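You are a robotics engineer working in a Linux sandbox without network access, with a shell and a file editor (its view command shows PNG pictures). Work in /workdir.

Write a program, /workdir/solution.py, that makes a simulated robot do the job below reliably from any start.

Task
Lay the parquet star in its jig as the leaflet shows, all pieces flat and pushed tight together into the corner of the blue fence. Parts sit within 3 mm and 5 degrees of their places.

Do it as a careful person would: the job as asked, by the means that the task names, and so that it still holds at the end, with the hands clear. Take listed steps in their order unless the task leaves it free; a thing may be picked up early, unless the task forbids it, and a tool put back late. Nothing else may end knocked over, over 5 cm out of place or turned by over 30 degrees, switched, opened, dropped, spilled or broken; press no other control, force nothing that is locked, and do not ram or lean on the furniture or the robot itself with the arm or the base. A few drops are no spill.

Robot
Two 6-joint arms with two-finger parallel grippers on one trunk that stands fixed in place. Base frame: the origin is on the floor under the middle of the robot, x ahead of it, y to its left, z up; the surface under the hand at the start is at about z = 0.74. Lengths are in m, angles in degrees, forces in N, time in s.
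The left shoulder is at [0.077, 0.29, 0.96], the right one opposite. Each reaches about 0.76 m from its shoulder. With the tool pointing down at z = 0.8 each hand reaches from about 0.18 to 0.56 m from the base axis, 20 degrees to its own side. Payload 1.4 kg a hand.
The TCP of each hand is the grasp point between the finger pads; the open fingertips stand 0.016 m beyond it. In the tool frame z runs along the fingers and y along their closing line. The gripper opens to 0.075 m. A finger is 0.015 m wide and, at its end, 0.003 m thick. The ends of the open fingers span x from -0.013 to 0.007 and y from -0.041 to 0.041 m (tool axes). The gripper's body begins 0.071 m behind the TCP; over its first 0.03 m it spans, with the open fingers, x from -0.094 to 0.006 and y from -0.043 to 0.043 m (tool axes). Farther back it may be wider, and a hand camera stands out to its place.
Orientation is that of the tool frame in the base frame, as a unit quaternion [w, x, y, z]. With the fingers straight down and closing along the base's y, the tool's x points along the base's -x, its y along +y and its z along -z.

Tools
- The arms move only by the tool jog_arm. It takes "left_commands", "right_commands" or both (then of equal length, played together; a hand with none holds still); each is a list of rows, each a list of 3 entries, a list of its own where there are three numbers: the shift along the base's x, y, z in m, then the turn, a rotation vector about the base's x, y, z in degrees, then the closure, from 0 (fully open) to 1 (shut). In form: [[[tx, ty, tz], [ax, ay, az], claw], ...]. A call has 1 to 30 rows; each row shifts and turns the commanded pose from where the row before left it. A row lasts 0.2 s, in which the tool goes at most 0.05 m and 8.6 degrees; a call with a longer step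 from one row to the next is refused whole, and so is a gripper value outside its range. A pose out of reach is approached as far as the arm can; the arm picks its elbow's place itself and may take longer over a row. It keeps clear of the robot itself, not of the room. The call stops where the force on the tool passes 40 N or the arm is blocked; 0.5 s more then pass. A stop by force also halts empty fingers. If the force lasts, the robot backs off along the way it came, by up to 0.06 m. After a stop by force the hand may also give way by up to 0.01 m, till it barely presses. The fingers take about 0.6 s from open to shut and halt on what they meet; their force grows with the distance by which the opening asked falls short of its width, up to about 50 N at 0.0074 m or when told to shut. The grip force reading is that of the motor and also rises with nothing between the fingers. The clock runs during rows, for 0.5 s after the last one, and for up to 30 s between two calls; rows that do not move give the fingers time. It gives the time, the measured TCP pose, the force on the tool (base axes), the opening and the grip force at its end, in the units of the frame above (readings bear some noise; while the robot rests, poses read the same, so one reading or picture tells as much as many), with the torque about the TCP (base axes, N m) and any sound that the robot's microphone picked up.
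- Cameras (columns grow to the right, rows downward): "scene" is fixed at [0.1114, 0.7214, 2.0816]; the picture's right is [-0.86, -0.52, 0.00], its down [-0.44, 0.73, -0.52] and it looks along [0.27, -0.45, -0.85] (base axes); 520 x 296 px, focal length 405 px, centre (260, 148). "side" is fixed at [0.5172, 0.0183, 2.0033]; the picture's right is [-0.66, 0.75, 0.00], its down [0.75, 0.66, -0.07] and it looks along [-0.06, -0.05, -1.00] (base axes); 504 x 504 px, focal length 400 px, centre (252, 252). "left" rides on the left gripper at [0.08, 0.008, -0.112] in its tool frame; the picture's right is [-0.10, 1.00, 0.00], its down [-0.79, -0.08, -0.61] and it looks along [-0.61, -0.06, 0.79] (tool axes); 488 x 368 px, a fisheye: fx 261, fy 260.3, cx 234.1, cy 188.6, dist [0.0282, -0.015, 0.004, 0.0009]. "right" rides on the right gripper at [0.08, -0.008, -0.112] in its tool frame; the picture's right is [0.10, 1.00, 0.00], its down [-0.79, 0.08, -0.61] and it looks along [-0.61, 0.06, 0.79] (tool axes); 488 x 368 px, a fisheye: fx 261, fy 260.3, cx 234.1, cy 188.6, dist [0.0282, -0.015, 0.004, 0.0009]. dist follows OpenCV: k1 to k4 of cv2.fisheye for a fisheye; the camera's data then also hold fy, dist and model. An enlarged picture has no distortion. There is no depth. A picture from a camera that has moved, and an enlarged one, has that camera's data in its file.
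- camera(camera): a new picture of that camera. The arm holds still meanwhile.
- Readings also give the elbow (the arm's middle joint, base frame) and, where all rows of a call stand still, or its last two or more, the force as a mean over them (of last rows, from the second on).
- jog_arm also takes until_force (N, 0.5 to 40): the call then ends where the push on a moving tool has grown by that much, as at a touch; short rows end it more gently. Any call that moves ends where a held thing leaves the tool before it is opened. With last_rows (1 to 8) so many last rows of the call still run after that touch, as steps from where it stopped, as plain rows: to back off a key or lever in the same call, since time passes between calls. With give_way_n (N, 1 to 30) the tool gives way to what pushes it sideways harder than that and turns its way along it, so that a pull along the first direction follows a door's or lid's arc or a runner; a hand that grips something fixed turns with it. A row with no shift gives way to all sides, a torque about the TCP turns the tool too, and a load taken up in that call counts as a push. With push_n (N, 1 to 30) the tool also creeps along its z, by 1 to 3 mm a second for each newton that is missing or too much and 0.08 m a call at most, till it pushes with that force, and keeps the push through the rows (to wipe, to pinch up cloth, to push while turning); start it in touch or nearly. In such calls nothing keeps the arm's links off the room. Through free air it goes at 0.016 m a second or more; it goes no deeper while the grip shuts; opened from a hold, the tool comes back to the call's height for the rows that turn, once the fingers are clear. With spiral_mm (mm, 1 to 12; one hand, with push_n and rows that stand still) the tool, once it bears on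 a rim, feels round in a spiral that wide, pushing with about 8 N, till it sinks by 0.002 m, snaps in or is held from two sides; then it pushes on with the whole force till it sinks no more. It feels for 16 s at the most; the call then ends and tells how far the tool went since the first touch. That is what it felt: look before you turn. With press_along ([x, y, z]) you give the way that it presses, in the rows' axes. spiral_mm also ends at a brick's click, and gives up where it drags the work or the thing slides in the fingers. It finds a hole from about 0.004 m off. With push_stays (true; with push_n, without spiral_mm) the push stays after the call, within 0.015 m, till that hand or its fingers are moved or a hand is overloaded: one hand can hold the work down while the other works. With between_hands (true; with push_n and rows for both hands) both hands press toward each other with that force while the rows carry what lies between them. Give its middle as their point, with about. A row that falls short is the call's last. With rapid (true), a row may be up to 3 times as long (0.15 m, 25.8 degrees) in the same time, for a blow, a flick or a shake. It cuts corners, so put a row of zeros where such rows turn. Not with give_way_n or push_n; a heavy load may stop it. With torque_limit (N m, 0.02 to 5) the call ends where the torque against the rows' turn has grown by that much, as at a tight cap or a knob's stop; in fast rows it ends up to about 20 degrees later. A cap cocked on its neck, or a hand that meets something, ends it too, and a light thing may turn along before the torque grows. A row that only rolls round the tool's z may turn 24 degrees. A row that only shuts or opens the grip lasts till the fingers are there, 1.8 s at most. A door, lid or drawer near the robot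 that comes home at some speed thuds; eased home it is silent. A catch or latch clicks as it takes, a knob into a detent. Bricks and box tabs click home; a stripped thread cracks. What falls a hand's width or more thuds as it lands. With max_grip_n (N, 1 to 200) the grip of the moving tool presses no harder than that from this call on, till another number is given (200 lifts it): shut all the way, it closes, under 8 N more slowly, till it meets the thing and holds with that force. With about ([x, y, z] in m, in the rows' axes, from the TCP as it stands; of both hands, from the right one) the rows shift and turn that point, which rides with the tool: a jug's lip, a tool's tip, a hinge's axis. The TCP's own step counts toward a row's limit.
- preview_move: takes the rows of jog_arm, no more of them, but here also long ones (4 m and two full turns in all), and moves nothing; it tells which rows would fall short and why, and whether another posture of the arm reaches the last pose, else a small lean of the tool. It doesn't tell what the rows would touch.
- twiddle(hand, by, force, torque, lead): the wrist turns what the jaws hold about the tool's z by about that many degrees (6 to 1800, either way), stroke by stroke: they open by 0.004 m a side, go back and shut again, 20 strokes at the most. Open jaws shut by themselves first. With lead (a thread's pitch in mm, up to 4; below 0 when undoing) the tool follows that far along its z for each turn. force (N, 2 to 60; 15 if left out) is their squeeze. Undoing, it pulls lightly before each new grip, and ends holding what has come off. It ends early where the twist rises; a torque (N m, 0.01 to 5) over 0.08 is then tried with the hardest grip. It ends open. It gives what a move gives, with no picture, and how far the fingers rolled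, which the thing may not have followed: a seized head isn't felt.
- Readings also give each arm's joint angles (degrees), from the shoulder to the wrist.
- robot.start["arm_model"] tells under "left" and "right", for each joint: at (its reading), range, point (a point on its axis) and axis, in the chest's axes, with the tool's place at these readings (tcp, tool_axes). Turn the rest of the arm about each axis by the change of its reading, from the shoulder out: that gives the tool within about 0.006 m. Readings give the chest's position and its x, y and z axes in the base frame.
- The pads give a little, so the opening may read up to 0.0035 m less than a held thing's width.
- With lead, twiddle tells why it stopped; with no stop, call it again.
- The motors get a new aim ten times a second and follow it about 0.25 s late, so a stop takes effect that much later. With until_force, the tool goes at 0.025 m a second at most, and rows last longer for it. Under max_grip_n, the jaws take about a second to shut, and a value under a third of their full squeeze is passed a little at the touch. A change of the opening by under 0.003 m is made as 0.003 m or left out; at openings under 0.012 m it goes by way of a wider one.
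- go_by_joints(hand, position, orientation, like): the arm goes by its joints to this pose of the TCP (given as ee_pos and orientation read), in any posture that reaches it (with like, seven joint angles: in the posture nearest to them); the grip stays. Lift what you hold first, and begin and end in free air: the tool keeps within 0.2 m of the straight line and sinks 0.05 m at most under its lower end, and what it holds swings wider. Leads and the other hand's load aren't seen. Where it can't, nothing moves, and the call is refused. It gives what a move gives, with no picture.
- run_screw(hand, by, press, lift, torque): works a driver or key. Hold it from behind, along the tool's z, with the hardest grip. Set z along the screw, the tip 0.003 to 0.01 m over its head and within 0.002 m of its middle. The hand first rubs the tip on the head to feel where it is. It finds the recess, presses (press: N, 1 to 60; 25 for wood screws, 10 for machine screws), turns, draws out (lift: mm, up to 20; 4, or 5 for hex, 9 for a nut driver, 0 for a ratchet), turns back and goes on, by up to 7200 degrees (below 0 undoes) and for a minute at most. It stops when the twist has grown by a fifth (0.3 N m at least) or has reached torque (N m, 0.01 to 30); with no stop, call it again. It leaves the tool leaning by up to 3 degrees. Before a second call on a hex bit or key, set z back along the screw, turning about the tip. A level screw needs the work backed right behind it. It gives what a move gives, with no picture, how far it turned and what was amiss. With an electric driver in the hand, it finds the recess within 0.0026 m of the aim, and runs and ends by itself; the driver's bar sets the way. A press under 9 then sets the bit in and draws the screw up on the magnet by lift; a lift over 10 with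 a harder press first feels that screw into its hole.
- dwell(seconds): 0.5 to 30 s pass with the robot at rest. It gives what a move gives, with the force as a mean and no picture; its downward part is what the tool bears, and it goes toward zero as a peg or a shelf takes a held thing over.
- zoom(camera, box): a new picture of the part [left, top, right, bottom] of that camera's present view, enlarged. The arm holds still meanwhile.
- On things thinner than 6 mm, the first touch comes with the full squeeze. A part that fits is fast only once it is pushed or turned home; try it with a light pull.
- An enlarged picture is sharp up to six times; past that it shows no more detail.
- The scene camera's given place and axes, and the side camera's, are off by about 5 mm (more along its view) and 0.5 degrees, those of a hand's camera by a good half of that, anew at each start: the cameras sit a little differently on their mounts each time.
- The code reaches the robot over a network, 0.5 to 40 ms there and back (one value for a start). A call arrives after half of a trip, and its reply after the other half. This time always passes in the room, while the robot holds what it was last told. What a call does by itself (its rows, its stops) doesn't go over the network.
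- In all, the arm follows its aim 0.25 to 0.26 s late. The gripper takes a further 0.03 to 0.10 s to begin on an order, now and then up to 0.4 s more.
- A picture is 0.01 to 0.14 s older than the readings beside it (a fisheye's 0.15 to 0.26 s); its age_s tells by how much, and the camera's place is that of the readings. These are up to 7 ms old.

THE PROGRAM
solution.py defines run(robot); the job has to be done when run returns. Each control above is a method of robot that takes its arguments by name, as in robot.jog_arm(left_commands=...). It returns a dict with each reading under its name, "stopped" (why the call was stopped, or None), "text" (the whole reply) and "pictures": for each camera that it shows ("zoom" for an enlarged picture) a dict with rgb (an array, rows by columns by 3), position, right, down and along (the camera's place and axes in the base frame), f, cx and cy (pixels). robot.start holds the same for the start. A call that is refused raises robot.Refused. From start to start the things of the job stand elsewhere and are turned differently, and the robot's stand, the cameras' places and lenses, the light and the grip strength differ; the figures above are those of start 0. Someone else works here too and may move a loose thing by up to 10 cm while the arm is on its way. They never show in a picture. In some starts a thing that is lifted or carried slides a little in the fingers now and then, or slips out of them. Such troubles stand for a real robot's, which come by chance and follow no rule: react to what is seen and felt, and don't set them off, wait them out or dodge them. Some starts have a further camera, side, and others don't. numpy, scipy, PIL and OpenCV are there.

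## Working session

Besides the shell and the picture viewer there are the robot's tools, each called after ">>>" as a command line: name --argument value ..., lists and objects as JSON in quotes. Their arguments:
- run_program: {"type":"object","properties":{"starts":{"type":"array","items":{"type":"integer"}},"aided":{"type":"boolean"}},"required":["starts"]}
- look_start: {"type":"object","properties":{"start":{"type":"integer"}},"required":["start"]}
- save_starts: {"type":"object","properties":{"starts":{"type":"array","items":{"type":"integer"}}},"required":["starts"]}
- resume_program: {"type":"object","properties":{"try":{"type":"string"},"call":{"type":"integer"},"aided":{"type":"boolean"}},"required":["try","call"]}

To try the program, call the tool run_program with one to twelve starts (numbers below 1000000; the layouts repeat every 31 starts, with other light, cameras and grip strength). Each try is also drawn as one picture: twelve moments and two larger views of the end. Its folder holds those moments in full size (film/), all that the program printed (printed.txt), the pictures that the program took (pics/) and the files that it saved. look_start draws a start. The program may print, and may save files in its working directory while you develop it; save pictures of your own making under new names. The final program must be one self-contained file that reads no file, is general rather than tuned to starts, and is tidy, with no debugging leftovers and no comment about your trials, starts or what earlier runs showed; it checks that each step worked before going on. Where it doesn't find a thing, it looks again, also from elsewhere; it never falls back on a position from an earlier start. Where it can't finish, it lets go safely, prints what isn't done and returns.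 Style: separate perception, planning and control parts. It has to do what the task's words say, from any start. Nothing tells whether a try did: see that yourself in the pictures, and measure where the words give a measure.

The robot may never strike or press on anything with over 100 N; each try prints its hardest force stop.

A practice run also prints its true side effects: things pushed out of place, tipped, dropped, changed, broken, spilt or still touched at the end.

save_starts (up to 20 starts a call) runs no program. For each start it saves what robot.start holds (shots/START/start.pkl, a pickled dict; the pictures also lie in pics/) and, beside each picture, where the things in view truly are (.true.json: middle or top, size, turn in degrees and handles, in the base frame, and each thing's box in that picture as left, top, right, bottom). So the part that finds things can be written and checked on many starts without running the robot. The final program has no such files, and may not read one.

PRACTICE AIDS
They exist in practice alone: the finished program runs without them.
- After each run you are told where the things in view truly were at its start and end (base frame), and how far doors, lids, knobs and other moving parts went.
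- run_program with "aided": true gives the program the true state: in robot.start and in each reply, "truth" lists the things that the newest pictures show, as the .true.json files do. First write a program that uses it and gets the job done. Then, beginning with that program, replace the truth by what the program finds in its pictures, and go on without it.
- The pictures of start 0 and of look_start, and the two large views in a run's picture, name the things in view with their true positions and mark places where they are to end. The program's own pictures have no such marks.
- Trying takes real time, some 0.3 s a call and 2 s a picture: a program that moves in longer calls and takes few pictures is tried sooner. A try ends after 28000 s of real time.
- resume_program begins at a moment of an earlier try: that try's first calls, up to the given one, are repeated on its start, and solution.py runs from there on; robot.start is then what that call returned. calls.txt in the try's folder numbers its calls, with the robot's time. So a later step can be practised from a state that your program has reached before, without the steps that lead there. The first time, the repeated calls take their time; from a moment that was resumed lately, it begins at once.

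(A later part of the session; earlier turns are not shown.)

>>> run_program --starts '[190,191,192,193,194,195,196,197,198,199,200,201]'

```text
start 190: the program ran to its end; ended at 1223 s after 413 calls; force stops 0; side effects: none; picture: runs/063_start190/film.png
truly, at the start (base frame, m): maple diamond middle [0.206, 0.086, 0.749], turned 78.0 degrees; walnut diamond middle [0.291, -0.19, 0.749], turned -96.0 degrees; maple diamond middle [0.286, 0.566, 0.749], turned 12.0 degrees; walnut diamond middle [0.409, -0.163, 0.749], turned 15.0 degrees; maple diamond middle [0.293, -0.362, 0.749], turned -75.0 degrees; walnut diamond middle [0.52, 0.535, 0.749], turned 14.0 degrees; maple diamond middle [0.401, -0.476, 0.749], turned 77.0 degrees; walnut diamond middle [0.248, 0.367, 0.749], turned -107.0 degrees; oak square middle [0.45, 0.251, 0.749], turned -18.0 degrees; cherry triangle middle [0.663, 0.319, 0.749], turned -30.0 degrees; ash border strip middle [0.515, 0.355, 0.749], turned -90.0 degrees; oak square middle [0.602, 0.127, 0.749], turned 76.0 degrees; cherry triangle middle [0.451, -0.267, 0.749], turned 99.0 degrees; ash border strip middle [0.522, -0.242, 0.749], turned -93.0 degrees; oak square middle [0.424, 0.382, 0.749], turned -31.0 degrees; cherry triangle middle [0.305, 0.259, 0.749], turned 163.0 degrees
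truly, at the end (base frame, m): maple diamond middle [0.206, 0.086, 0.749], turned 78.0 degrees; walnut diamond middle [0.374, 0.071, 0.761], turned -22.0 degrees; maple diamond middle [0.402, 0.098, 0.761], turned -67.0 degrees; walnut diamond middle [0.468, 0.032, 0.761], turned -22.0 degrees; maple diamond middle [0.441, 0.005, 0.761], turned 112.0 degrees; walnut diamond middle [0.441, 0.098, 0.761], turned -112.0 degrees; maple diamond middle [0.468, 0.071, 0.761], turned -157.0 degrees; walnut diamond middle [0.248, 0.367, 0.749], turned -107.0 degrees; oak square middle [0.487, -0.015, 0.761], turned -90.0 degrees; cherry triangle middle [0.663, 0.319, 0.749], turned -30.0 degrees; ash border strip middle [0.528, 0.051, 0.761], turned 90.0 degrees; oak square middle [0.356, 0.117, 0.761], turned 0.0 degrees; cherry triangle middle [0.495, 0.051, 0.761], turned 90.0 degrees; ash border strip middle [0.522, -0.242, 0.749], turned -93.0 degrees; oak square middle [0.487, 0.117, 0.761], turned -90.0 degrees; cherry triangle middle [0.305, 0.259, 0.749], turned 163.0 degrees
UNFINISHED piece 14 of 20 (maple diamond) could not be laid {'search': 1, 'carry': 13, 'push': 20, 'fetch': 90} cpu 195 max err 0.9

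start 191: the program ran to its end; ended at 2313 s after 804 calls; force stops 0; side effects: none; picture: runs/063_start191/film.png
truly, at the start (base frame, m): maple diamond middle [0.416, 0.21, 0.749], turned -92.0 degrees; walnut diamond middle [0.389, -0.393, 0.749], turned 56.0 degrees; maple diamond middle [0.496, 0.174, 0.749], turned -101.0 degrees; walnut diamond middle [0.462, -0.246, 0.749], turned 3.0 degrees; maple diamond middle [0.404, -0.536, 0.749], turned -96.0 degrees; walnut diamond middle [0.384, 0.406, 0.749], turned -61.0 degrees; maple diamond middle [0.485, -0.39, 0.749], turned -101.0 degrees; walnut diamond middle [0.503, 0.333, 0.749], turned -67.0 degrees; oak square middle [0.578, 0.214, 0.749], turned 78.0 degrees; cherry triangle middle [0.467, 0.482, 0.749], turned -86.0 degrees; ash border strip middle [0.658, 0.245, 0.749], turned -89.0 degrees; oak square middle [0.587, -0.264, 0.749], turned -83.0 degrees; cherry triangle middle [0.486, -0.537, 0.749], turned -99.0 degrees; ash border strip middle [0.665, -0.355, 0.749], turned -90.0 degrees; oak square middle [0.397, 0.071, 0.749], turned -93.0 degrees; cherry triangle middle [0.646, 0.451, 0.749], turned 45.0 degrees
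truly, at the end (base frame, m): maple diamond middle [0.525, -0.068, 0.761], turned -158.0 degrees; walnut diamond middle [0.618, -0.068, 0.761], turned 157.0 degrees; maple diamond middle [0.552, -0.002, 0.761], turned -67.0 degrees; walnut diamond middle [0.591, -0.002, 0.761], turned 68.0 degrees; maple diamond middle [0.618, -0.029, 0.761], turned 22.0 degrees; walnut diamond middle [0.525, -0.029, 0.761], turned 158.0 degrees; maple diamond middle [0.591, -0.095, 0.761], turned -68.0 degrees; walnut diamond middle [0.552, -0.095, 0.761], turned -113.0 degrees; oak square middle [0.504, 0.017, 0.761], turned 90.0 degrees; cherry triangle middle [0.571, 0.025, 0.761], turned -180.0 degrees; ash border strip middle [0.678, -0.049, 0.761], turned 90.0 degrees; oak square middle [0.637, -0.114, 0.761], turned -90.0 degrees; cherry triangle middle [0.645, -0.049, 0.761], turned 90.0 degrees; ash border strip middle [0.571, 0.058, 0.761], turned 180.0 degrees; oak square middle [0.506, -0.114, 0.761], turned -90.0 degrees; cherry triangle middle [0.571, -0.122, 0.761], turned 0.0 degrees
DONE {'fetch': 10, 'push': 44, 'carry': 28} cpu 202 max err 1.5

start 192: the program ran to its end; ended at 2423 s after 822 calls; force stops 0; side effects: none; picture: runs/063_start192/film.png
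truly, at the start (base frame, m): maple diamond middle [0.352, 0.208, 0.749], turned -121.0 degrees; walnut diamond middle [0.353, -0.318, 0.749], turned -93.0 degrees; maple diamond middle [0.521, 0.218, 0.749], turned 14.0 degrees; walnut diamond middle [0.339, -0.13, 0.749], turned -63.0 degrees; maple diamond middle [0.355, -0.458, 0.749], turned -89.0 degrees; walnut diamond middle [0.314, 0.458, 0.749], turned 95.0 degrees; maple diamond middle [0.43, -0.359, 0.749], turned -91.0 degrees; walnut diamond middle [0.422, 0.345, 0.749], turned -109.0 degrees; oak square middle [0.324, 0.105, 0.749], turned 175.0 degrees; cherry triangle middle [0.534, 0.382, 0.749], turned -25.0 degrees; ash border strip middle [0.612, 0.301, 0.749], turned -92.0 degrees; oak square middle [0.754, -0.29, 0.749], turned 157.0 degrees; cherry triangle middle [0.549, -0.386, 0.749], turned 90.0 degrees; ash border strip middle [0.625, -0.289, 0.749], turned -89.0 degrees; oak square middle [0.405, 0.491, 0.749], turned -49.0 degrees; cherry triangle middle [0.59, 0.528, 0.749], turned 86.0 degrees
truly, at the end (base frame, m): maple diamond middle [0.475, -0.018, 0.761], turned -158.0 degrees; walnut diamond middle [0.541, 0.048, 0.761], turned -112.0 degrees; maple diamond middle [0.502, 0.048, 0.761], turned -67.0 degrees; walnut diamond middle [0.568, -0.018, 0.761], turned -22.0 degrees; maple diamond middle [0.541, -0.045, 0.761], turned -68.0 degrees; walnut diamond middle [0.502, -0.045, 0.761], turned -113.0 degrees; maple diamond middle [0.568, 0.021, 0.761], turned 22.0 degrees; walnut diamond middle [0.474, 0.021, 0.761], turned 158.0 degrees; oak square middle [0.455, 0.067, 0.761], turned -180.0 degrees; cherry triangle middle [0.521, -0.072, 0.761], turned 0.0 degrees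; ash border strip middle [0.628, 0.001, 0.761], turned 90.0 degrees; oak square middle [0.456, -0.064, 0.761], turned -90.0 degrees; cherry triangle middle [0.521, 0.075, 0.761], turned -180.0 degrees; ash border strip middle [0.521, 0.108, 0.761], turned -180.0 degrees; oak square middle [0.587, 0.067, 0.761], turned 0.0 degrees; cherry triangle middle [0.447, 0.002, 0.761], turned -90.0 degrees
DONE {'fetch': 7, 'push': 49, 'carry': 23} cpu 214 max err 1.0

start 193: the program ran to its end; ended at 2255 s after 817 calls; force stops 0; side effects: none; picture: runs/063_start193/film.png
truly, at the start (base frame, m): maple diamond middle [0.288, 0.146, 0.749], turned -110.0 degrees; walnut diamond middle [0.252, -0.189, 0.749], turned -85.0 degrees; maple diamond middle [0.296, 0.273, 0.749], turned -175.0 degrees; walnut diamond middle [0.369, -0.241, 0.749], turned -87.0 degrees; maple diamond middle [0.274, -0.369, 0.749], turned -155.0 degrees; walnut diamond middle [0.319, 0.387, 0.749], turned 95.0 degrees; maple diamond middle [0.471, -0.346, 0.749], turned -90.0 degrees; walnut diamond middle [0.384, 0.368, 0.749], turned -91.0 degrees; oak square middle [0.394, 0.201, 0.749], turned -90.0 degrees; cherry triangle middle [0.461, 0.286, 0.749], turned -72.0 degrees; ash border strip middle [0.551, 0.31, 0.749], turned -98.0 degrees; oak square middle [0.465, -0.25, 0.749], turned -93.0 degrees; cherry triangle middle [0.36, -0.491, 0.749], turned -169.0 degrees; ash border strip middle [0.546, -0.435, 0.749], turned -87.0 degrees; oak square middle [0.715, 0.265, 0.749], turned -109.0 degrees; cherry triangle middle [0.503, 0.508, 0.749], turned -22.0 degrees
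truly, at the end (base frame, m): maple diamond middle [0.452, 0.048, 0.761], turned -67.0 degrees; walnut diamond middle [0.452, -0.047, 0.761], turned 68.0 degrees; maple diamond middle [0.425, -0.019, 0.761], turned 23.0 degrees; walnut diamond middle [0.518, -0.018, 0.761], turned -23.0 degrees; maple diamond middle [0.491, -0.045, 0.761], turned 112.0 degrees; walnut diamond middle [0.425, 0.021, 0.761], turned 158.0 degrees; maple diamond middle [0.518, 0.021, 0.761], turned 22.0 degrees; walnut diamond middle [0.49, 0.048, 0.761], turned -112.0 degrees; oak square middle [0.537, 0.067, 0.761], turned 0.0 degrees; cherry triangle middle [0.471, 0.075, 0.761], turned -180.0 degrees; ash border strip middle [0.578, 0.001, 0.761], turned 90.0 degrees; oak square middle [0.405, 0.067, 0.761], turned 0.0 degrees; cherry triangle middle [0.545, 0.001, 0.761], turned 90.0 degrees; ash border strip middle [0.471, 0.108, 0.761], turned -180.0 degrees; oak square middle [0.406, -0.066, 0.761], turned -180.0 degrees; cherry triangle middle [0.473, -0.074, 0.761], turned 0.0 degrees
DONE {'carry': 23, 'push': 41, 'fetch': 2} cpu 218 max err 2.0

start 194: the program ran to its end; ended at 2349 s after 847 calls; force stops 0; side effects: none; picture: runs/063_start194/film.png
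truly, at the start (base frame, m): maple diamond middle [0.31, 0.099, 0.749], turned -113.0 degrees; walnut diamond middle [0.275, -0.185, 0.749], turned -55.0 degrees; maple diamond middle [0.39, 0.093, 0.749], turned -94.0 degrees; walnut diamond middle [0.326, -0.339, 0.749], turned -156.0 degrees; maple diamond middle [0.27, -0.461, 0.749], turned -58.0 degrees; walnut diamond middle [0.304, 0.226, 0.749], turned -105.0 degrees; maple diamond middle [0.377, -0.454, 0.749], turned -76.0 degrees; walnut diamond middle [0.39, 0.226, 0.749], turned -90.0 degrees; oak square middle [0.464, 0.156, 0.749], turned 76.0 degrees; cherry triangle middle [0.364, 0.359, 0.749], turned -5.0 degrees; ash border strip middle [0.565, 0.155, 0.749], turned -90.0 degrees; oak square middle [0.666, -0.527, 0.749], turned -178.0 degrees; cherry triangle middle [0.699, -0.381, 0.749], turned 167.0 degrees; ash border strip middle [0.471, -0.448, 0.749], turned -88.0 degrees; oak square middle [0.284, -0.03, 0.749], turned 42.0 degrees; cherry triangle middle [0.503, 0.298, 0.749], turned 71.0 degrees
truly, at the end (base frame, m): maple diamond middle [0.491, -0.195, 0.761], turned 112.0 degrees; walnut diamond middle [0.423, -0.129, 0.761], turned -22.0 degrees; maple diamond middle [0.452, -0.102, 0.761], turned 112.0 degrees; walnut diamond middle [0.518, -0.168, 0.761], turned 157.0 degrees; maple diamond middle [0.425, -0.168, 0.761], turned 22.0 degrees; walnut diamond middle [0.452, -0.195, 0.761], turned -113.0 degrees; maple diamond middle [0.518, -0.129, 0.761], turned 22.0 degrees; walnut diamond middle [0.491, -0.102, 0.761], turned -113.0 degrees; oak square middle [0.406, -0.083, 0.761], turned 0.0 degrees; cherry triangle middle [0.396, -0.149, 0.761], turned -90.0 degrees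; ash border strip middle [0.471, -0.042, 0.761], turned 180.0 degrees; oak square middle [0.405, -0.214, 0.761], turned -90.0 degrees; cherry triangle middle [0.471, -0.075, 0.761], turned -180.0 degrees; ash border strip middle [0.578, -0.15, 0.761], turned 90.0 degrees; oak square middle [0.537, -0.214, 0.761], turned 90.0 degrees; cherry triangle middle [0.471, -0.222, 0.761], turned 0.0 degrees
DONE {'carry': 27, 'push': 42, 'seek': 4, 'rake': 3, 'fetch': 3, 'anew': 1} cpu 248 max err 0.9

start 195: the program ran to its end; ended at 2041 s after 736 calls; force stops 0; side effects: none; picture: runs/063_start195/film.png
truly, at the start (base frame, m): maple diamond middle [0.217, 0.041, 0.749], turned 65.0 degrees; walnut diamond middle [0.23, -0.316, 0.749], turned -93.0 degrees; maple diamond middle [0.429, 0.18, 0.749], turned -120.0 degrees; walnut diamond middle [0.398, -0.38, 0.749], turned -180.0 degrees; maple diamond middle [0.349, -0.474, 0.749], turned 33.0 degrees; walnut diamond middle [0.269, 0.375, 0.749], turned -2.0 degrees; maple diamond middle [0.439, -0.474, 0.749], turned 90.0 degrees; walnut diamond middle [0.348, 0.272, 0.749], turned -90.0 degrees; oak square middle [0.241, -0.062, 0.749], turned 175.0 degrees; cherry triangle middle [0.45, 0.281, 0.749], turned -164.0 degrees; ash border strip middle [0.527, 0.217, 0.749], turned -91.0 degrees; oak square middle [0.344, -0.302, 0.749], turned -100.0 degrees; cherry triangle middle [0.316, -0.61, 0.749], turned 128.0 degrees; ash border strip middle [0.507, -0.418, 0.749], turned -95.0 degrees; oak square middle [0.257, 0.21, 0.749], turned 59.0 degrees; cherry triangle middle [0.44, 0.378, 0.749], turned -47.0 degrees
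truly, at the end (base frame, m): maple diamond middle [0.375, -0.118, 0.761], turned 23.0 degrees; walnut diamond middle [0.402, -0.145, 0.761], turned -112.0 degrees; maple diamond middle [0.441, -0.146, 0.761], turned -68.0 degrees; walnut diamond middle [0.468, -0.118, 0.761], turned 157.0 degrees; maple diamond middle [0.402, -0.052, 0.761], turned -68.0 degrees; walnut diamond middle [0.375, -0.079, 0.761], turned -22.0 degrees; maple diamond middle [0.468, -0.079, 0.761], turned -158.0 degrees; walnut diamond middle [0.441, -0.052, 0.761], turned -113.0 degrees; oak square middle [0.487, -0.165, 0.761], turned -90.0 degrees; cherry triangle middle [0.421, -0.025, 0.761], turned 180.0 degrees; ash border strip middle [0.421, 0.008, 0.761], turned 180.0 degrees; oak square middle [0.487, -0.033, 0.761], turned -180.0 degrees; cherry triangle middle [0.495, -0.099, 0.761], turned 90.0 degrees; ash border strip middle [0.528, -0.099, 0.761], turned 90.0 degrees; oak square middle [0.356, -0.033, 0.761], turned 0.0 degrees; cherry triangle middle [0.422, -0.173, 0.761], turned -1.0 degrees
DONE {'search': 1, 'carry': 21, 'push': 42, 'fetch': 3} cpu 193 max err 0.8

start 196: the program ran to its end; ended at 2727 s after 950 calls; force stops 0; side effects: none; picture: runs/063_start196/film.png
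truly, at the start (base frame, m): maple diamond middle [0.336, 0.18, 0.749], turned -83.0 degrees; walnut diamond middle [0.342, -0.224, 0.749], turned 90.0 degrees; maple diamond middle [0.524, 0.219, 0.749], turned -83.0 degrees; walnut diamond middle [0.417, -0.261, 0.749], turned -93.0 degrees; maple diamond middle [0.336, -0.361, 0.749], turned -84.0 degrees; walnut diamond middle [0.348, 0.321, 0.749], turned 149.0 degrees; maple diamond middle [0.464, -0.553, 0.749], turned -170.0 degrees; walnut diamond middle [0.451, 0.377, 0.749], turned -91.0 degrees; oak square middle [0.792, 0.345, 0.749], turned 91.0 degrees; cherry triangle middle [0.427, 0.214, 0.749], turned 166.0 degrees; ash border strip middle [0.605, 0.297, 0.749], turned -90.0 degrees; oak square middle [0.324, -0.032, 0.749], turned -104.0 degrees; cherry triangle middle [0.356, -0.475, 0.749], turned -85.0 degrees; ash border strip middle [0.617, -0.33, 0.749], turned 96.0 degrees; oak square middle [0.535, 0.321, 0.749], turned -71.0 degrees; cherry triangle middle [0.548, 0.488, 0.749], turned 19.0 degrees
truly, at the end (base frame, m): maple diamond middle [0.568, 0.021, 0.761], turned 22.0 degrees; walnut diamond middle [0.568, -0.018, 0.761], turned 158.0 degrees; maple diamond middle [0.474, -0.018, 0.761], turned 23.0 degrees; walnut diamond middle [0.541, 0.048, 0.761], turned -112.0 degrees; maple diamond middle [0.541, -0.045, 0.761], turned -68.0 degrees; walnut diamond middle [0.475, 0.021, 0.761], turned 158.0 degrees; maple diamond middle [0.502, 0.048, 0.761], turned -67.0 degrees; walnut diamond middle [0.502, -0.045, 0.761], turned -112.0 degrees; oak square middle [0.456, -0.065, 0.761], turned 0.0 degrees; cherry triangle middle [0.447, 0.001, 0.761], turned -89.0 degrees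; ash border strip middle [0.628, 0.001, 0.761], turned 90.0 degrees; oak square middle [0.455, 0.067, 0.761], turned -90.0 degrees; cherry triangle middle [0.595, 0.001, 0.761], turned 90.0 degrees; ash border strip middle [0.521, 0.108, 0.761], turned -180.0 degrees; oak square middle [0.587, 0.067, 0.761], turned -90.0 degrees; cherry triangle middle [0.521, -0.073, 0.761], turned 0.0 degrees
DONE {'fetch': 8, 'push': 54, 'carry': 27, 'anew': 1} cpu 268 max err 2.4

start 197: the program ran to its end; ended at 2273 s after 813 calls; force stops 0; side effects: none; picture: runs/063_start197/film.png
truly, at the start (base frame, m): maple diamond middle [0.403, 0.166, 0.749], turned -154.0 degrees; walnut diamond middle [0.287, -0.291, 0.749], turned 100.0 degrees; maple diamond middle [0.289, 0.075, 0.749], turned -67.0 degrees; walnut diamond middle [0.29, -0.154, 0.749], turned -98.0 degrees; maple diamond middle [0.29, -0.414, 0.749], turned -95.0 degrees; walnut diamond middle [0.264, 0.353, 0.749], turned -129.0 degrees; maple diamond middle [0.393, -0.353, 0.749], turned -78.0 degrees; walnut diamond middle [0.43, 0.293, 0.749], turned -12.0 degrees; oak square middle [0.478, 0.421, 0.749], turned 139.0 degrees; cherry triangle middle [0.648, 0.343, 0.749], turned 163.0 degrees; ash border strip middle [0.564, 0.244, 0.749], turned -85.0 degrees; oak square middle [0.48, -0.254, 0.749], turned -98.0 degrees; cherry triangle middle [0.562, -0.526, 0.749], turned 171.0 degrees; ash border strip middle [0.564, -0.342, 0.749], turned -89.0 degrees; oak square middle [0.291, 0.193, 0.749], turned -162.0 degrees; cherry triangle middle [0.367, 0.451, 0.749], turned -59.0 degrees
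truly, at the end (base frame, m): maple diamond middle [0.452, -0.002, 0.761], turned 113.0 degrees; walnut diamond middle [0.425, -0.029, 0.761], turned -22.0 degrees; maple diamond middle [0.425, -0.068, 0.761], turned 23.0 degrees; walnut diamond middle [0.518, -0.068, 0.761], turned 157.0 degrees; maple diamond middle [0.491, -0.095, 0.761], turned -67.0 degrees; walnut diamond middle [0.452, -0.096, 0.761], turned 68.0 degrees; maple diamond middle [0.518, -0.029, 0.761], turned 22.0 degrees; walnut diamond middle [0.491, -0.002, 0.761], turned -112.0 degrees; oak square middle [0.405, 0.017, 0.761], turned 0.0 degrees; cherry triangle middle [0.398, -0.049, 0.761], turned -90.0 degrees; ash border strip middle [0.471, 0.058, 0.761], turned -180.0 degrees; oak square middle [0.537, -0.116, 0.761], turned -180.0 degrees; cherry triangle middle [0.471, 0.025, 0.761], turned -180.0 degrees; ash border strip middle [0.578, -0.049, 0.761], turned 90.0 degrees; oak square middle [0.406, -0.115, 0.761], turned -179.0 degrees; cherry triangle middle [0.471, -0.123, 0.761], turned 1.0 degrees
DONE {'carry': 25, 'push': 43, 'fetch': 7, 'anew': 1} cpu 208 max err 1.3

start 198: the program ran to its end; ended at 2384 s after 832 calls; force stops 0; side effects: none; picture: runs/063_start198/film.png
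truly, at the start (base frame, m): maple diamond middle [0.298, 0.291, 0.749], turned -75.0 degrees; walnut diamond middle [0.298, -0.191, 0.749], turned 73.0 degrees; maple diamond middle [0.372, 0.262, 0.749], turned -86.0 degrees; walnut diamond middle [0.384, -0.173, 0.749], turned 88.0 degrees; maple diamond middle [0.319, -0.322, 0.749], turned -46.0 degrees; walnut diamond middle [0.385, 0.417, 0.749], turned -87.0 degrees; maple diamond middle [0.439, -0.319, 0.749], turned -149.0 degrees; walnut diamond middle [0.395, 0.533, 0.749], turned -178.0 degrees; oak square middle [0.472, 0.258, 0.749], turned -91.0 degrees; cherry triangle middle [0.46, 0.398, 0.749], turned 74.0 degrees; ash border strip middle [0.533, 0.348, 0.749], turned -91.0 degrees; oak square middle [0.502, -0.152, 0.749], turned -64.0 degrees; cherry triangle middle [0.403, -0.419, 0.749], turned 160.0 degrees; ash border strip middle [0.565, -0.255, 0.749], turned -90.0 degrees; oak square middle [0.703, 0.358, 0.749], turned 39.0 degrees; cherry triangle middle [0.62, 0.544, 0.749], turned -54.0 degrees
truly, at the end (base frame, m): maple diamond middle [0.452, 0.098, 0.761], turned -68.0 degrees; walnut diamond middle [0.452, 0.005, 0.761], turned 67.0 degrees; maple diamond middle [0.518, 0.071, 0.761], turned -158.0 degrees; walnut diamond middle [0.425, 0.071, 0.761], turned -22.0 degrees; maple diamond middle [0.424, 0.032, 0.761], turned 22.0 degrees; walnut diamond middle [0.518, 0.032, 0.761], turned 157.0 degrees; maple diamond middle [0.491, 0.005, 0.761], turned 112.0 degrees; walnut diamond middle [0.491, 0.098, 0.761], turned -113.0 degrees; oak square middle [0.537, 0.117, 0.761], turned -90.0 degrees; cherry triangle middle [0.545, 0.051, 0.761], turned 90.0 degrees; ash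 border strip middle [0.578, 0.051, 0.761], turned 90.0 degrees; oak square middle [0.537, -0.014, 0.761], turned -90.0 degrees; cherry triangle middle [0.471, 0.125, 0.761], turned 180.0 degrees; ash border strip middle [0.471, 0.158, 0.761], turned 180.0 degrees; oak square middle [0.405, -0.014, 0.761], turned -90.0 degrees; cherry triangle middle [0.397, 0.052, 0.761], turned -90.0 degrees
DONE {'carry': 21, 'push': 49, 'fetch': 4} cpu 231 max err 1.7

start 199: the program ran to its end; ended at 2106 s after 728 calls; force stops 0; side effects: none; picture: runs/063_start199/film.png
truly, at the start (base frame, m): maple diamond middle [0.268, 0.165, 0.749], turned -52.0 degrees; walnut diamond middle [0.294, -0.115, 0.749], turned -119.0 degrees; maple diamond middle [0.359, 0.273, 0.749], turned -91.0 degrees; walnut diamond middle [0.432, -0.146, 0.749], turned 8.0 degrees; maple diamond middle [0.354, -0.245, 0.749], turned 52.0 degrees; walnut diamond middle [0.426, 0.51, 0.749], turned 88.0 degrees; maple diamond middle [0.382, -0.409, 0.749], turned -101.0 degrees; walnut diamond middle [0.311, 0.411, 0.749], turned -96.0 degrees; oak square middle [0.483, 0.245, 0.749], turned -98.0 degrees; cherry triangle middle [0.439, 0.419, 0.749], turned -1.0 degrees; ash border strip middle [0.568, 0.35, 0.749], turned -89.0 degrees; oak square middle [0.717, -0.279, 0.749], turned 117.0 degrees; cherry triangle middle [0.489, -0.348, 0.749], turned 161.0 degrees; ash border strip middle [0.575, -0.278, 0.749], turned -88.0 degrees; oak square middle [0.487, 0.338, 0.749], turned -176.0 degrees; cherry triangle middle [0.545, 0.546, 0.749], turned 92.0 degrees
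truly, at the end (base frame, m): maple diamond middle [0.424, 0.032, 0.761], turned -158.0 degrees; walnut diamond middle [0.452, 0.005, 0.761], turned -112.0 degrees; maple diamond middle [0.518, 0.071, 0.761], turned 22.0 degrees; walnut diamond middle [0.518, 0.032, 0.761], turned -23.0 degrees; maple diamond middle [0.491, 0.005, 0.761], turned -68.0 degrees; walnut diamond middle [0.491, 0.098, 0.761], turned -112.0 degrees; maple diamond middle [0.452, 0.098, 0.761], turned -67.0 degrees; walnut diamond middle [0.425, 0.071, 0.761], turned 158.0 degrees; oak square middle [0.406, 0.117, 0.761], turned -180.0 degrees; cherry triangle middle [0.471, -0.023, 0.761], turned 0.0 degrees; ash border strip middle [0.578, 0.051, 0.761], turned 90.0 degrees; oak square middle [0.405, -0.014, 0.761], turned 180.0 degrees; cherry triangle middle [0.471, 0.125, 0.761], turned -180.0 degrees; ash border strip middle [0.471, 0.158, 0.761], turned 180.0 degrees; oak square middle [0.537, 0.117, 0.761], turned -180.0 degrees; cherry triangle middle [0.397, 0.052, 0.761], turned -90.0 degrees
DONE {'carry': 21, 'push': 40, 'fetch': 5} cpu 198 max err 1.1

start 200: the program ran to its end; ended at 1982 s after 716 calls; force stops 0; side effects: none; picture: runs/063_start200/film.png
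truly, at the start (base frame, m): maple diamond middle [0.236, 0.284, 0.749], turned 38.0 degrees; walnut diamond middle [0.247, -0.21, 0.749], turned 76.0 degrees; maple diamond middle [0.333, 0.295, 0.749], turned -80.0 degrees; walnut diamond middle [0.347, -0.172, 0.749], turned 85.0 degrees; maple diamond middle [0.307, -0.456, 0.749], turned 153.0 degrees; walnut diamond middle [0.255, 0.491, 0.749], turned -110.0 degrees; maple diamond middle [0.341, -0.321, 0.749], turned -95.0 degrees; walnut diamond middle [0.34, 0.417, 0.749], turned -87.0 degrees; oak square middle [0.425, 0.296, 0.749], turned -150.0 degrees; cherry triangle middle [0.429, 0.397, 0.749], turned 23.0 degrees; ash border strip middle [0.515, 0.349, 0.749], turned -92.0 degrees; oak square middle [0.433, -0.173, 0.749], turned -97.0 degrees; cherry triangle middle [0.519, -0.485, 0.749], turned 92.0 degrees; ash border strip middle [0.513, -0.302, 0.749], turned -92.0 degrees; oak square middle [0.622, 0.545, 0.749], turned 88.0 degrees; cherry triangle middle [0.385, 0.568, 0.749], turned 135.0 degrees
truly, at the end (base frame, m): maple diamond middle [0.374, 0.032, 0.761], turned 22.0 degrees; walnut diamond middle [0.402, 0.005, 0.761], turned 67.0 degrees; maple diamond middle [0.468, 0.071, 0.761], turned 22.0 degrees; walnut diamond middle [0.441, 0.098, 0.761], turned 68.0 degrees; maple diamond middle [0.441, 0.005, 0.761], turned -68.0 degrees; walnut diamond middle [0.375, 0.071, 0.761], turned 158.0 degrees; maple diamond middle [0.402, 0.098, 0.761], turned -67.0 degrees; walnut diamond middle [0.468, 0.032, 0.761], turned 157.0 degrees; oak square middle [0.487, 0.117, 0.761], turned -180.0 degrees; cherry triangle middle [0.421, -0.022, 0.761], turned 0.0 degrees; ash border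 strip middle [0.528, 0.05, 0.761], turned 90.0 degrees; oak square middle [0.487, -0.014, 0.761], turned 180.0 degrees; cherry triangle middle [0.421, 0.125, 0.761], turned -180.0 degrees; ash border strip middle [0.421, 0.158, 0.761], turned 180.0 degrees; oak square middle [0.356, -0.014, 0.761], turned 0.0 degrees; cherry triangle middle [0.495, 0.051, 0.761], turned 90.0 degrees
DONE {'carry': 21, 'push': 35, 'seek': 2, 'fetch': 1, 'anew': 1} cpu 206 max err 1.2

start 201: the program ran to its end; ended at 2181 s after 754 calls; force stops 0; side effects: none; picture: runs/063_start201/film.png
truly, at the start (base frame, m): maple diamond middle [0.402, 0.21, 0.749], turned -7.0 degrees; walnut diamond middle [0.351, -0.226, 0.749], turned -86.0 degrees; maple diamond middle [0.325, 0.07, 0.749], turned 106.0 degrees; walnut diamond middle [0.417, -0.23, 0.749], turned -97.0 degrees; maple diamond middle [0.373, -0.435, 0.749], turned -99.0 degrees; walnut diamond middle [0.34, 0.344, 0.749], turned -130.0 degrees; maple diamond middle [0.448, -0.363, 0.749], turned -84.0 degrees; walnut diamond middle [0.433, 0.353, 0.749], turned -95.0 degrees; oak square middle [0.523, 0.211, 0.749], turned -95.0 degrees; cherry triangle middle [0.674, 0.502, 0.749], turned -13.0 degrees; ash border strip middle [0.588, 0.302, 0.749], turned -92.0 degrees; oak square middle [0.519, -0.208, 0.749], turned 4.0 degrees; cherry triangle middle [0.537, -0.376, 0.749], turned 166.0 degrees; ash border strip middle [0.621, -0.354, 0.749], turned 91.0 degrees; oak square middle [0.517, 0.323, 0.749], turned -91.0 degrees; cherry triangle middle [0.395, 0.463, 0.749], turned -148.0 degrees
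truly, at the end (base frame, m): maple diamond middle [0.568, 0.021, 0.761], turned 22.0 degrees; walnut diamond middle [0.568, -0.018, 0.761], turned -23.0 degrees; maple diamond middle [0.502, 0.048, 0.761], turned 113.0 degrees; walnut diamond middle [0.502, -0.045, 0.761], turned -112.0 degrees; maple diamond middle [0.474, -0.018, 0.761], turned 23.0 degrees; walnut diamond middle [0.474, 0.021, 0.761], turned 158.0 degrees; maple diamond middle [0.541, -0.045, 0.761], turned -67.0 degrees; walnut diamond middle [0.541, 0.048, 0.761], turned -112.0 degrees; oak square middle [0.587, 0.067, 0.761], turned -90.0 degrees; cherry triangle middle [0.521, -0.073, 0.761], turned 1.0 degrees; ash border strip middle [0.628, 0.001, 0.761], turned 90.0 degrees; oak square middle [0.587, -0.065, 0.761], turned 0.0 degrees; cherry triangle middle [0.447, 0.001, 0.761], turned -89.0 degrees; ash border strip middle [0.521, 0.108, 0.761], turned -180.0 degrees; oak square middle [0.455, 0.067, 0.761], turned -180.0 degrees; cherry triangle middle [0.521, 0.075, 0.761], turned -180.0 degrees
DONE {'fetch': 4, 'push': 40, 'carry': 23} cpu 215 max err 1.2
```

```bash
cd /workdir/runs; grep -n "SEARCH\|fetch" 063_start190/log.txt | head -5; grep -n "+m\|LOST\|FOUND" 063_start190/log.txt | cut -c1-200; tail -5 063_start190/log.txt | cut -c1-200; for s in 191 192 193 194 195 196 197 198 199 200 201; do echo == $s; grep -E "RAKE|RESCUE|NOTFLAT|STOPPED|ANEW|SEEK|SEARCH|lower False|picked False|UNFIN|REVIEW|PROPPED" 063_start$s/log.txt | cut -c1-170; done
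```

```text
15:  62 SEARCH, have 18
277: 691 fetch ['m7']
278: 694 fetch ['m7']
279: 697 fetch ['m7']
280: 699 fetch ['m7']
6:  31       pic 6 l tip [-4.53 -2.6  -1.14] seen 7 0.72 J0.66 s2 moved 8 s3 moved 5 r4 moved 9 +m5(288,558,11) +t6(309,264,163)
7:  34       pic 7 l tip [2.53 0.96 0.8 ] seen 8 0.73 J0.72 s2 moved 4 +m7(211,86,78) +w8(250,361,72)
12:  55       pic 12 r tip [2.84 1.44 1.25] seen 8 0.83 J0.73 +m14(395,-482,77) +t15(430,-387,180)
14:  62       pic 14 r tip [ 1.5  -0.9   2.62] seen 7 0.83  +m17(291,-366,105)
 949 fetch ['m7']
 951 fetch ['m7']
 952 fetch ['m7']
 954 UNFINISHED piece 14 of 20 (maple diamond) could not be laid {'search': 1, 'carry': 13, 'push': 20, 'fetch': 90} cpu 195
 954 A(0.1,-0.2,0.0) B(-0.9,0.1,-0.0) S1(0.1,0.2,-0.0) T1(0.2,0.4,-0.0) T2(0.1,0.3,-0.0) D1(0.2,0.3,-0.0) D2(-0.1,0.2,-0.4) D4(-0.2,0.3,-0.3) D3(0.3,0.4,-0.0) S2(0.1,0.4,-0.0) S3(-0.3,0.2,0.1) D6(-0.3
== 191
1296     lower False [ 2.15 -1.4   6.21] F [-8.8  0.8  2.1]
1328     lower False [1.46 0.62 7.36] F [0.1 0.7 1.5]
1335     lower False [ 0.11 -0.27  6.87] F [-4.9  0.   1.1]
1359     lower False [ 2.15 -0.05  6.18] F [-7.3 -1.2  0.5]
1359     picked False 45.7
1366     lower False [2.8  0.06 6.13] F [-6.5 -0.7  0.2]
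1366     picked False 45.7
1373     lower False [1.56 0.34 6.29] F [-6.9 -0.3  1. ]
1373     picked False 45.7
1523 REVIEW A(0.1,-1.3,0.0) C(-0.6,-1.3,0.2)
== 192
 106     picked False 45.5
1572 REVIEW S2(-0.0,-1.0,-0.1)
== 193
 276     picked False 56.5
 932     lower False [4.43 0.88 6.46] F [0.3 1.4 6.3]
1368 REVIEW S4(0.4,-1.4,0.1) D(-1.2,-0.0,0.7)
1452 REVIEW B(-2.3,-0.0,0.0) D(-1.6,-0.2,0.6)
1523 REVIEW B(-2.0,-0.0,0.0) D(-1.4,-0.2,0.5)
== 194
 124     picked False 46.3
 136    STOPPED stopped in row 7 (left hand): the held thing left the tool; the commanded pose is now the measured one
 148     picked False 45.5
 346 NOTFLAT m14
 346 SEEK m14 (529,-129,-156)
 378 RAKE right (598,-110,780 h-40 t36 r0) by [-29.  -8.] cost 0.8
 384 SEEK m14 (508,-134,-153)
 414 RAKE right (592,-110,780 h60 t36 r0) by [-39. -10.] cost 1.1
 420 SEEK m14 (494,-136,-150)
 450 NOTFLAT m14
 466 RAKE right (579,-111,779 h15 t18 r0) by [-43. -12.] cost 1.6
 472 SEEK m14 (482,-137,-149)
1211     lower False [-0.33  0.93  6.02] F [-1.1  1.   1. ]
1386       PROPPED r4 0.67
1394       PROPPED r4 0.78
1394 ANEW D T4(-1.9,-1.3,0.5) D(-17.9,-0.6,-1.3)
1408       PROPPED r4 0.72
1415       PROPPED r4 0.74
1424     lower False [-0.26  1.95  6.02] F [-0.4 -1.5  1.1]
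1427     lower False [-0.4   2.61  6.13] F [0.4 0.1 0.6]
1552 REVIEW T3(1.6,-0.9,-0.1) T4(-1.3,-1.4,-0.3)
1630 REVIEW 
== 195
  64 SEARCH, have 19
 718     lower False [-0.77  0.34  6.23] F [ 1.4  0.4 10. ]
1375 REVIEW 
== 196
 273     picked False 57.0
 284     picked False 57.2
 428     lower False [ 7.13 -7.39 10.32] F [ 1.1 -0.4  4.3]
 433     lower False [ 6.73 -9.51 13.75] F [-3.6  1.9 11. ]
1506     lower False [3.46 0.34 8.12] F [-0.7 -1.6  9.9]
1574 ANEW C C(-0.8,-3.5,0.8)
1675 REVIEW S4(0.4,-1.2,0.1) T4(-1.4,-1.1,0.5)
1739 REVIEW T4(-1.8,-1.8,0.2) D(-1.1,-0.7,0.1)
1794 REVIEW T4(-1.6,-1.7,0.3) D(-0.9,-0.7,0.2) C(-0.6,-0.9,0.2)
== 197
 986     lower False [ 2.68  6.87 11.  ] F [-4.   3.  14.2]
 990     lower False [3.64 4.39 9.44] F [ 0.7 -2.3 14.2]
1327       PROPPED r2 0.55
1333       PROPPED r2 0.57
1333 ANEW D D7(-0.9,-0.9,-1.0) S4(-1.7,0.4,-0.1) C(0.0,-0.9,-0.5) D(-9.4,-0.3,-1.5)
1347       PROPPED r2 0.69
1355       PROPPED r2 0.76
1461 REVIEW A(-0.1,-1.7,0.1) S2(0.1,-2.5,0.1) C(-0.1,-2.5,0.3) D(0.7,-1.1,0.4)
1537 REVIEW A(0.0,-1.0,0.1) S2(0.1,-1.2,-0.1) S4(0.3,-1.2,0.0) C(-0.2,-1.3,0.1)
== 198
1551 REVIEW A(0.1,-1.2,0.0) S2(0.1,-1.4,-0.1) T3(-1.8,-1.6,0.1) C(-0.8,-0.8,0.1)
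1613 REVIEW S2(0.1,-1.0,-0.2) T3(-1.2,-1.2,0.5)
== 199
 135     lower False [ 7.46  2.99 10.89] F [-3.2 -1.  11.4]
1413 REVIEW B(-1.0,-0.1,-0.1) S4(-0.0,-1.0,0.1) T3(-1.3,-1.4,0.9) C(-0.4,-1.1,0.2)
1485 REVIEW A(0.1,-1.1,0.0)
== 200
 427 NOTFLAT m13
 427 SEEK m13 (397,107,115)
 745 NOTFLAT m18
 745 SEEK m18 (438,18,-66)
1224       PROPPED r1 0.64
1231       PROPPED r1 0.72
1231 ANEW D D8(-1.6,0.2,-0.3) T3(1.2,-0.6,-0.3) T4(-1.0,1.5,0.2) D(-14.0,-0.2,-0.9)
1247       PROPPED r1 0.57
1256       PROPPED r1 0.73
1395 REVIEW C(-1.0,-0.5,-0.2) D(-1.1,-0.0,-0.1)
== 201
1078    STOPPED stopped in row 20 (left hand): the held thing left the tool; the commanded pose is now the measured one
1436 REVIEW A(-0.2,-1.7,0.1) C(-0.7,-1.7,0.3)
1486 REVIEW S3(-1.1,-0.1,0.4)
```

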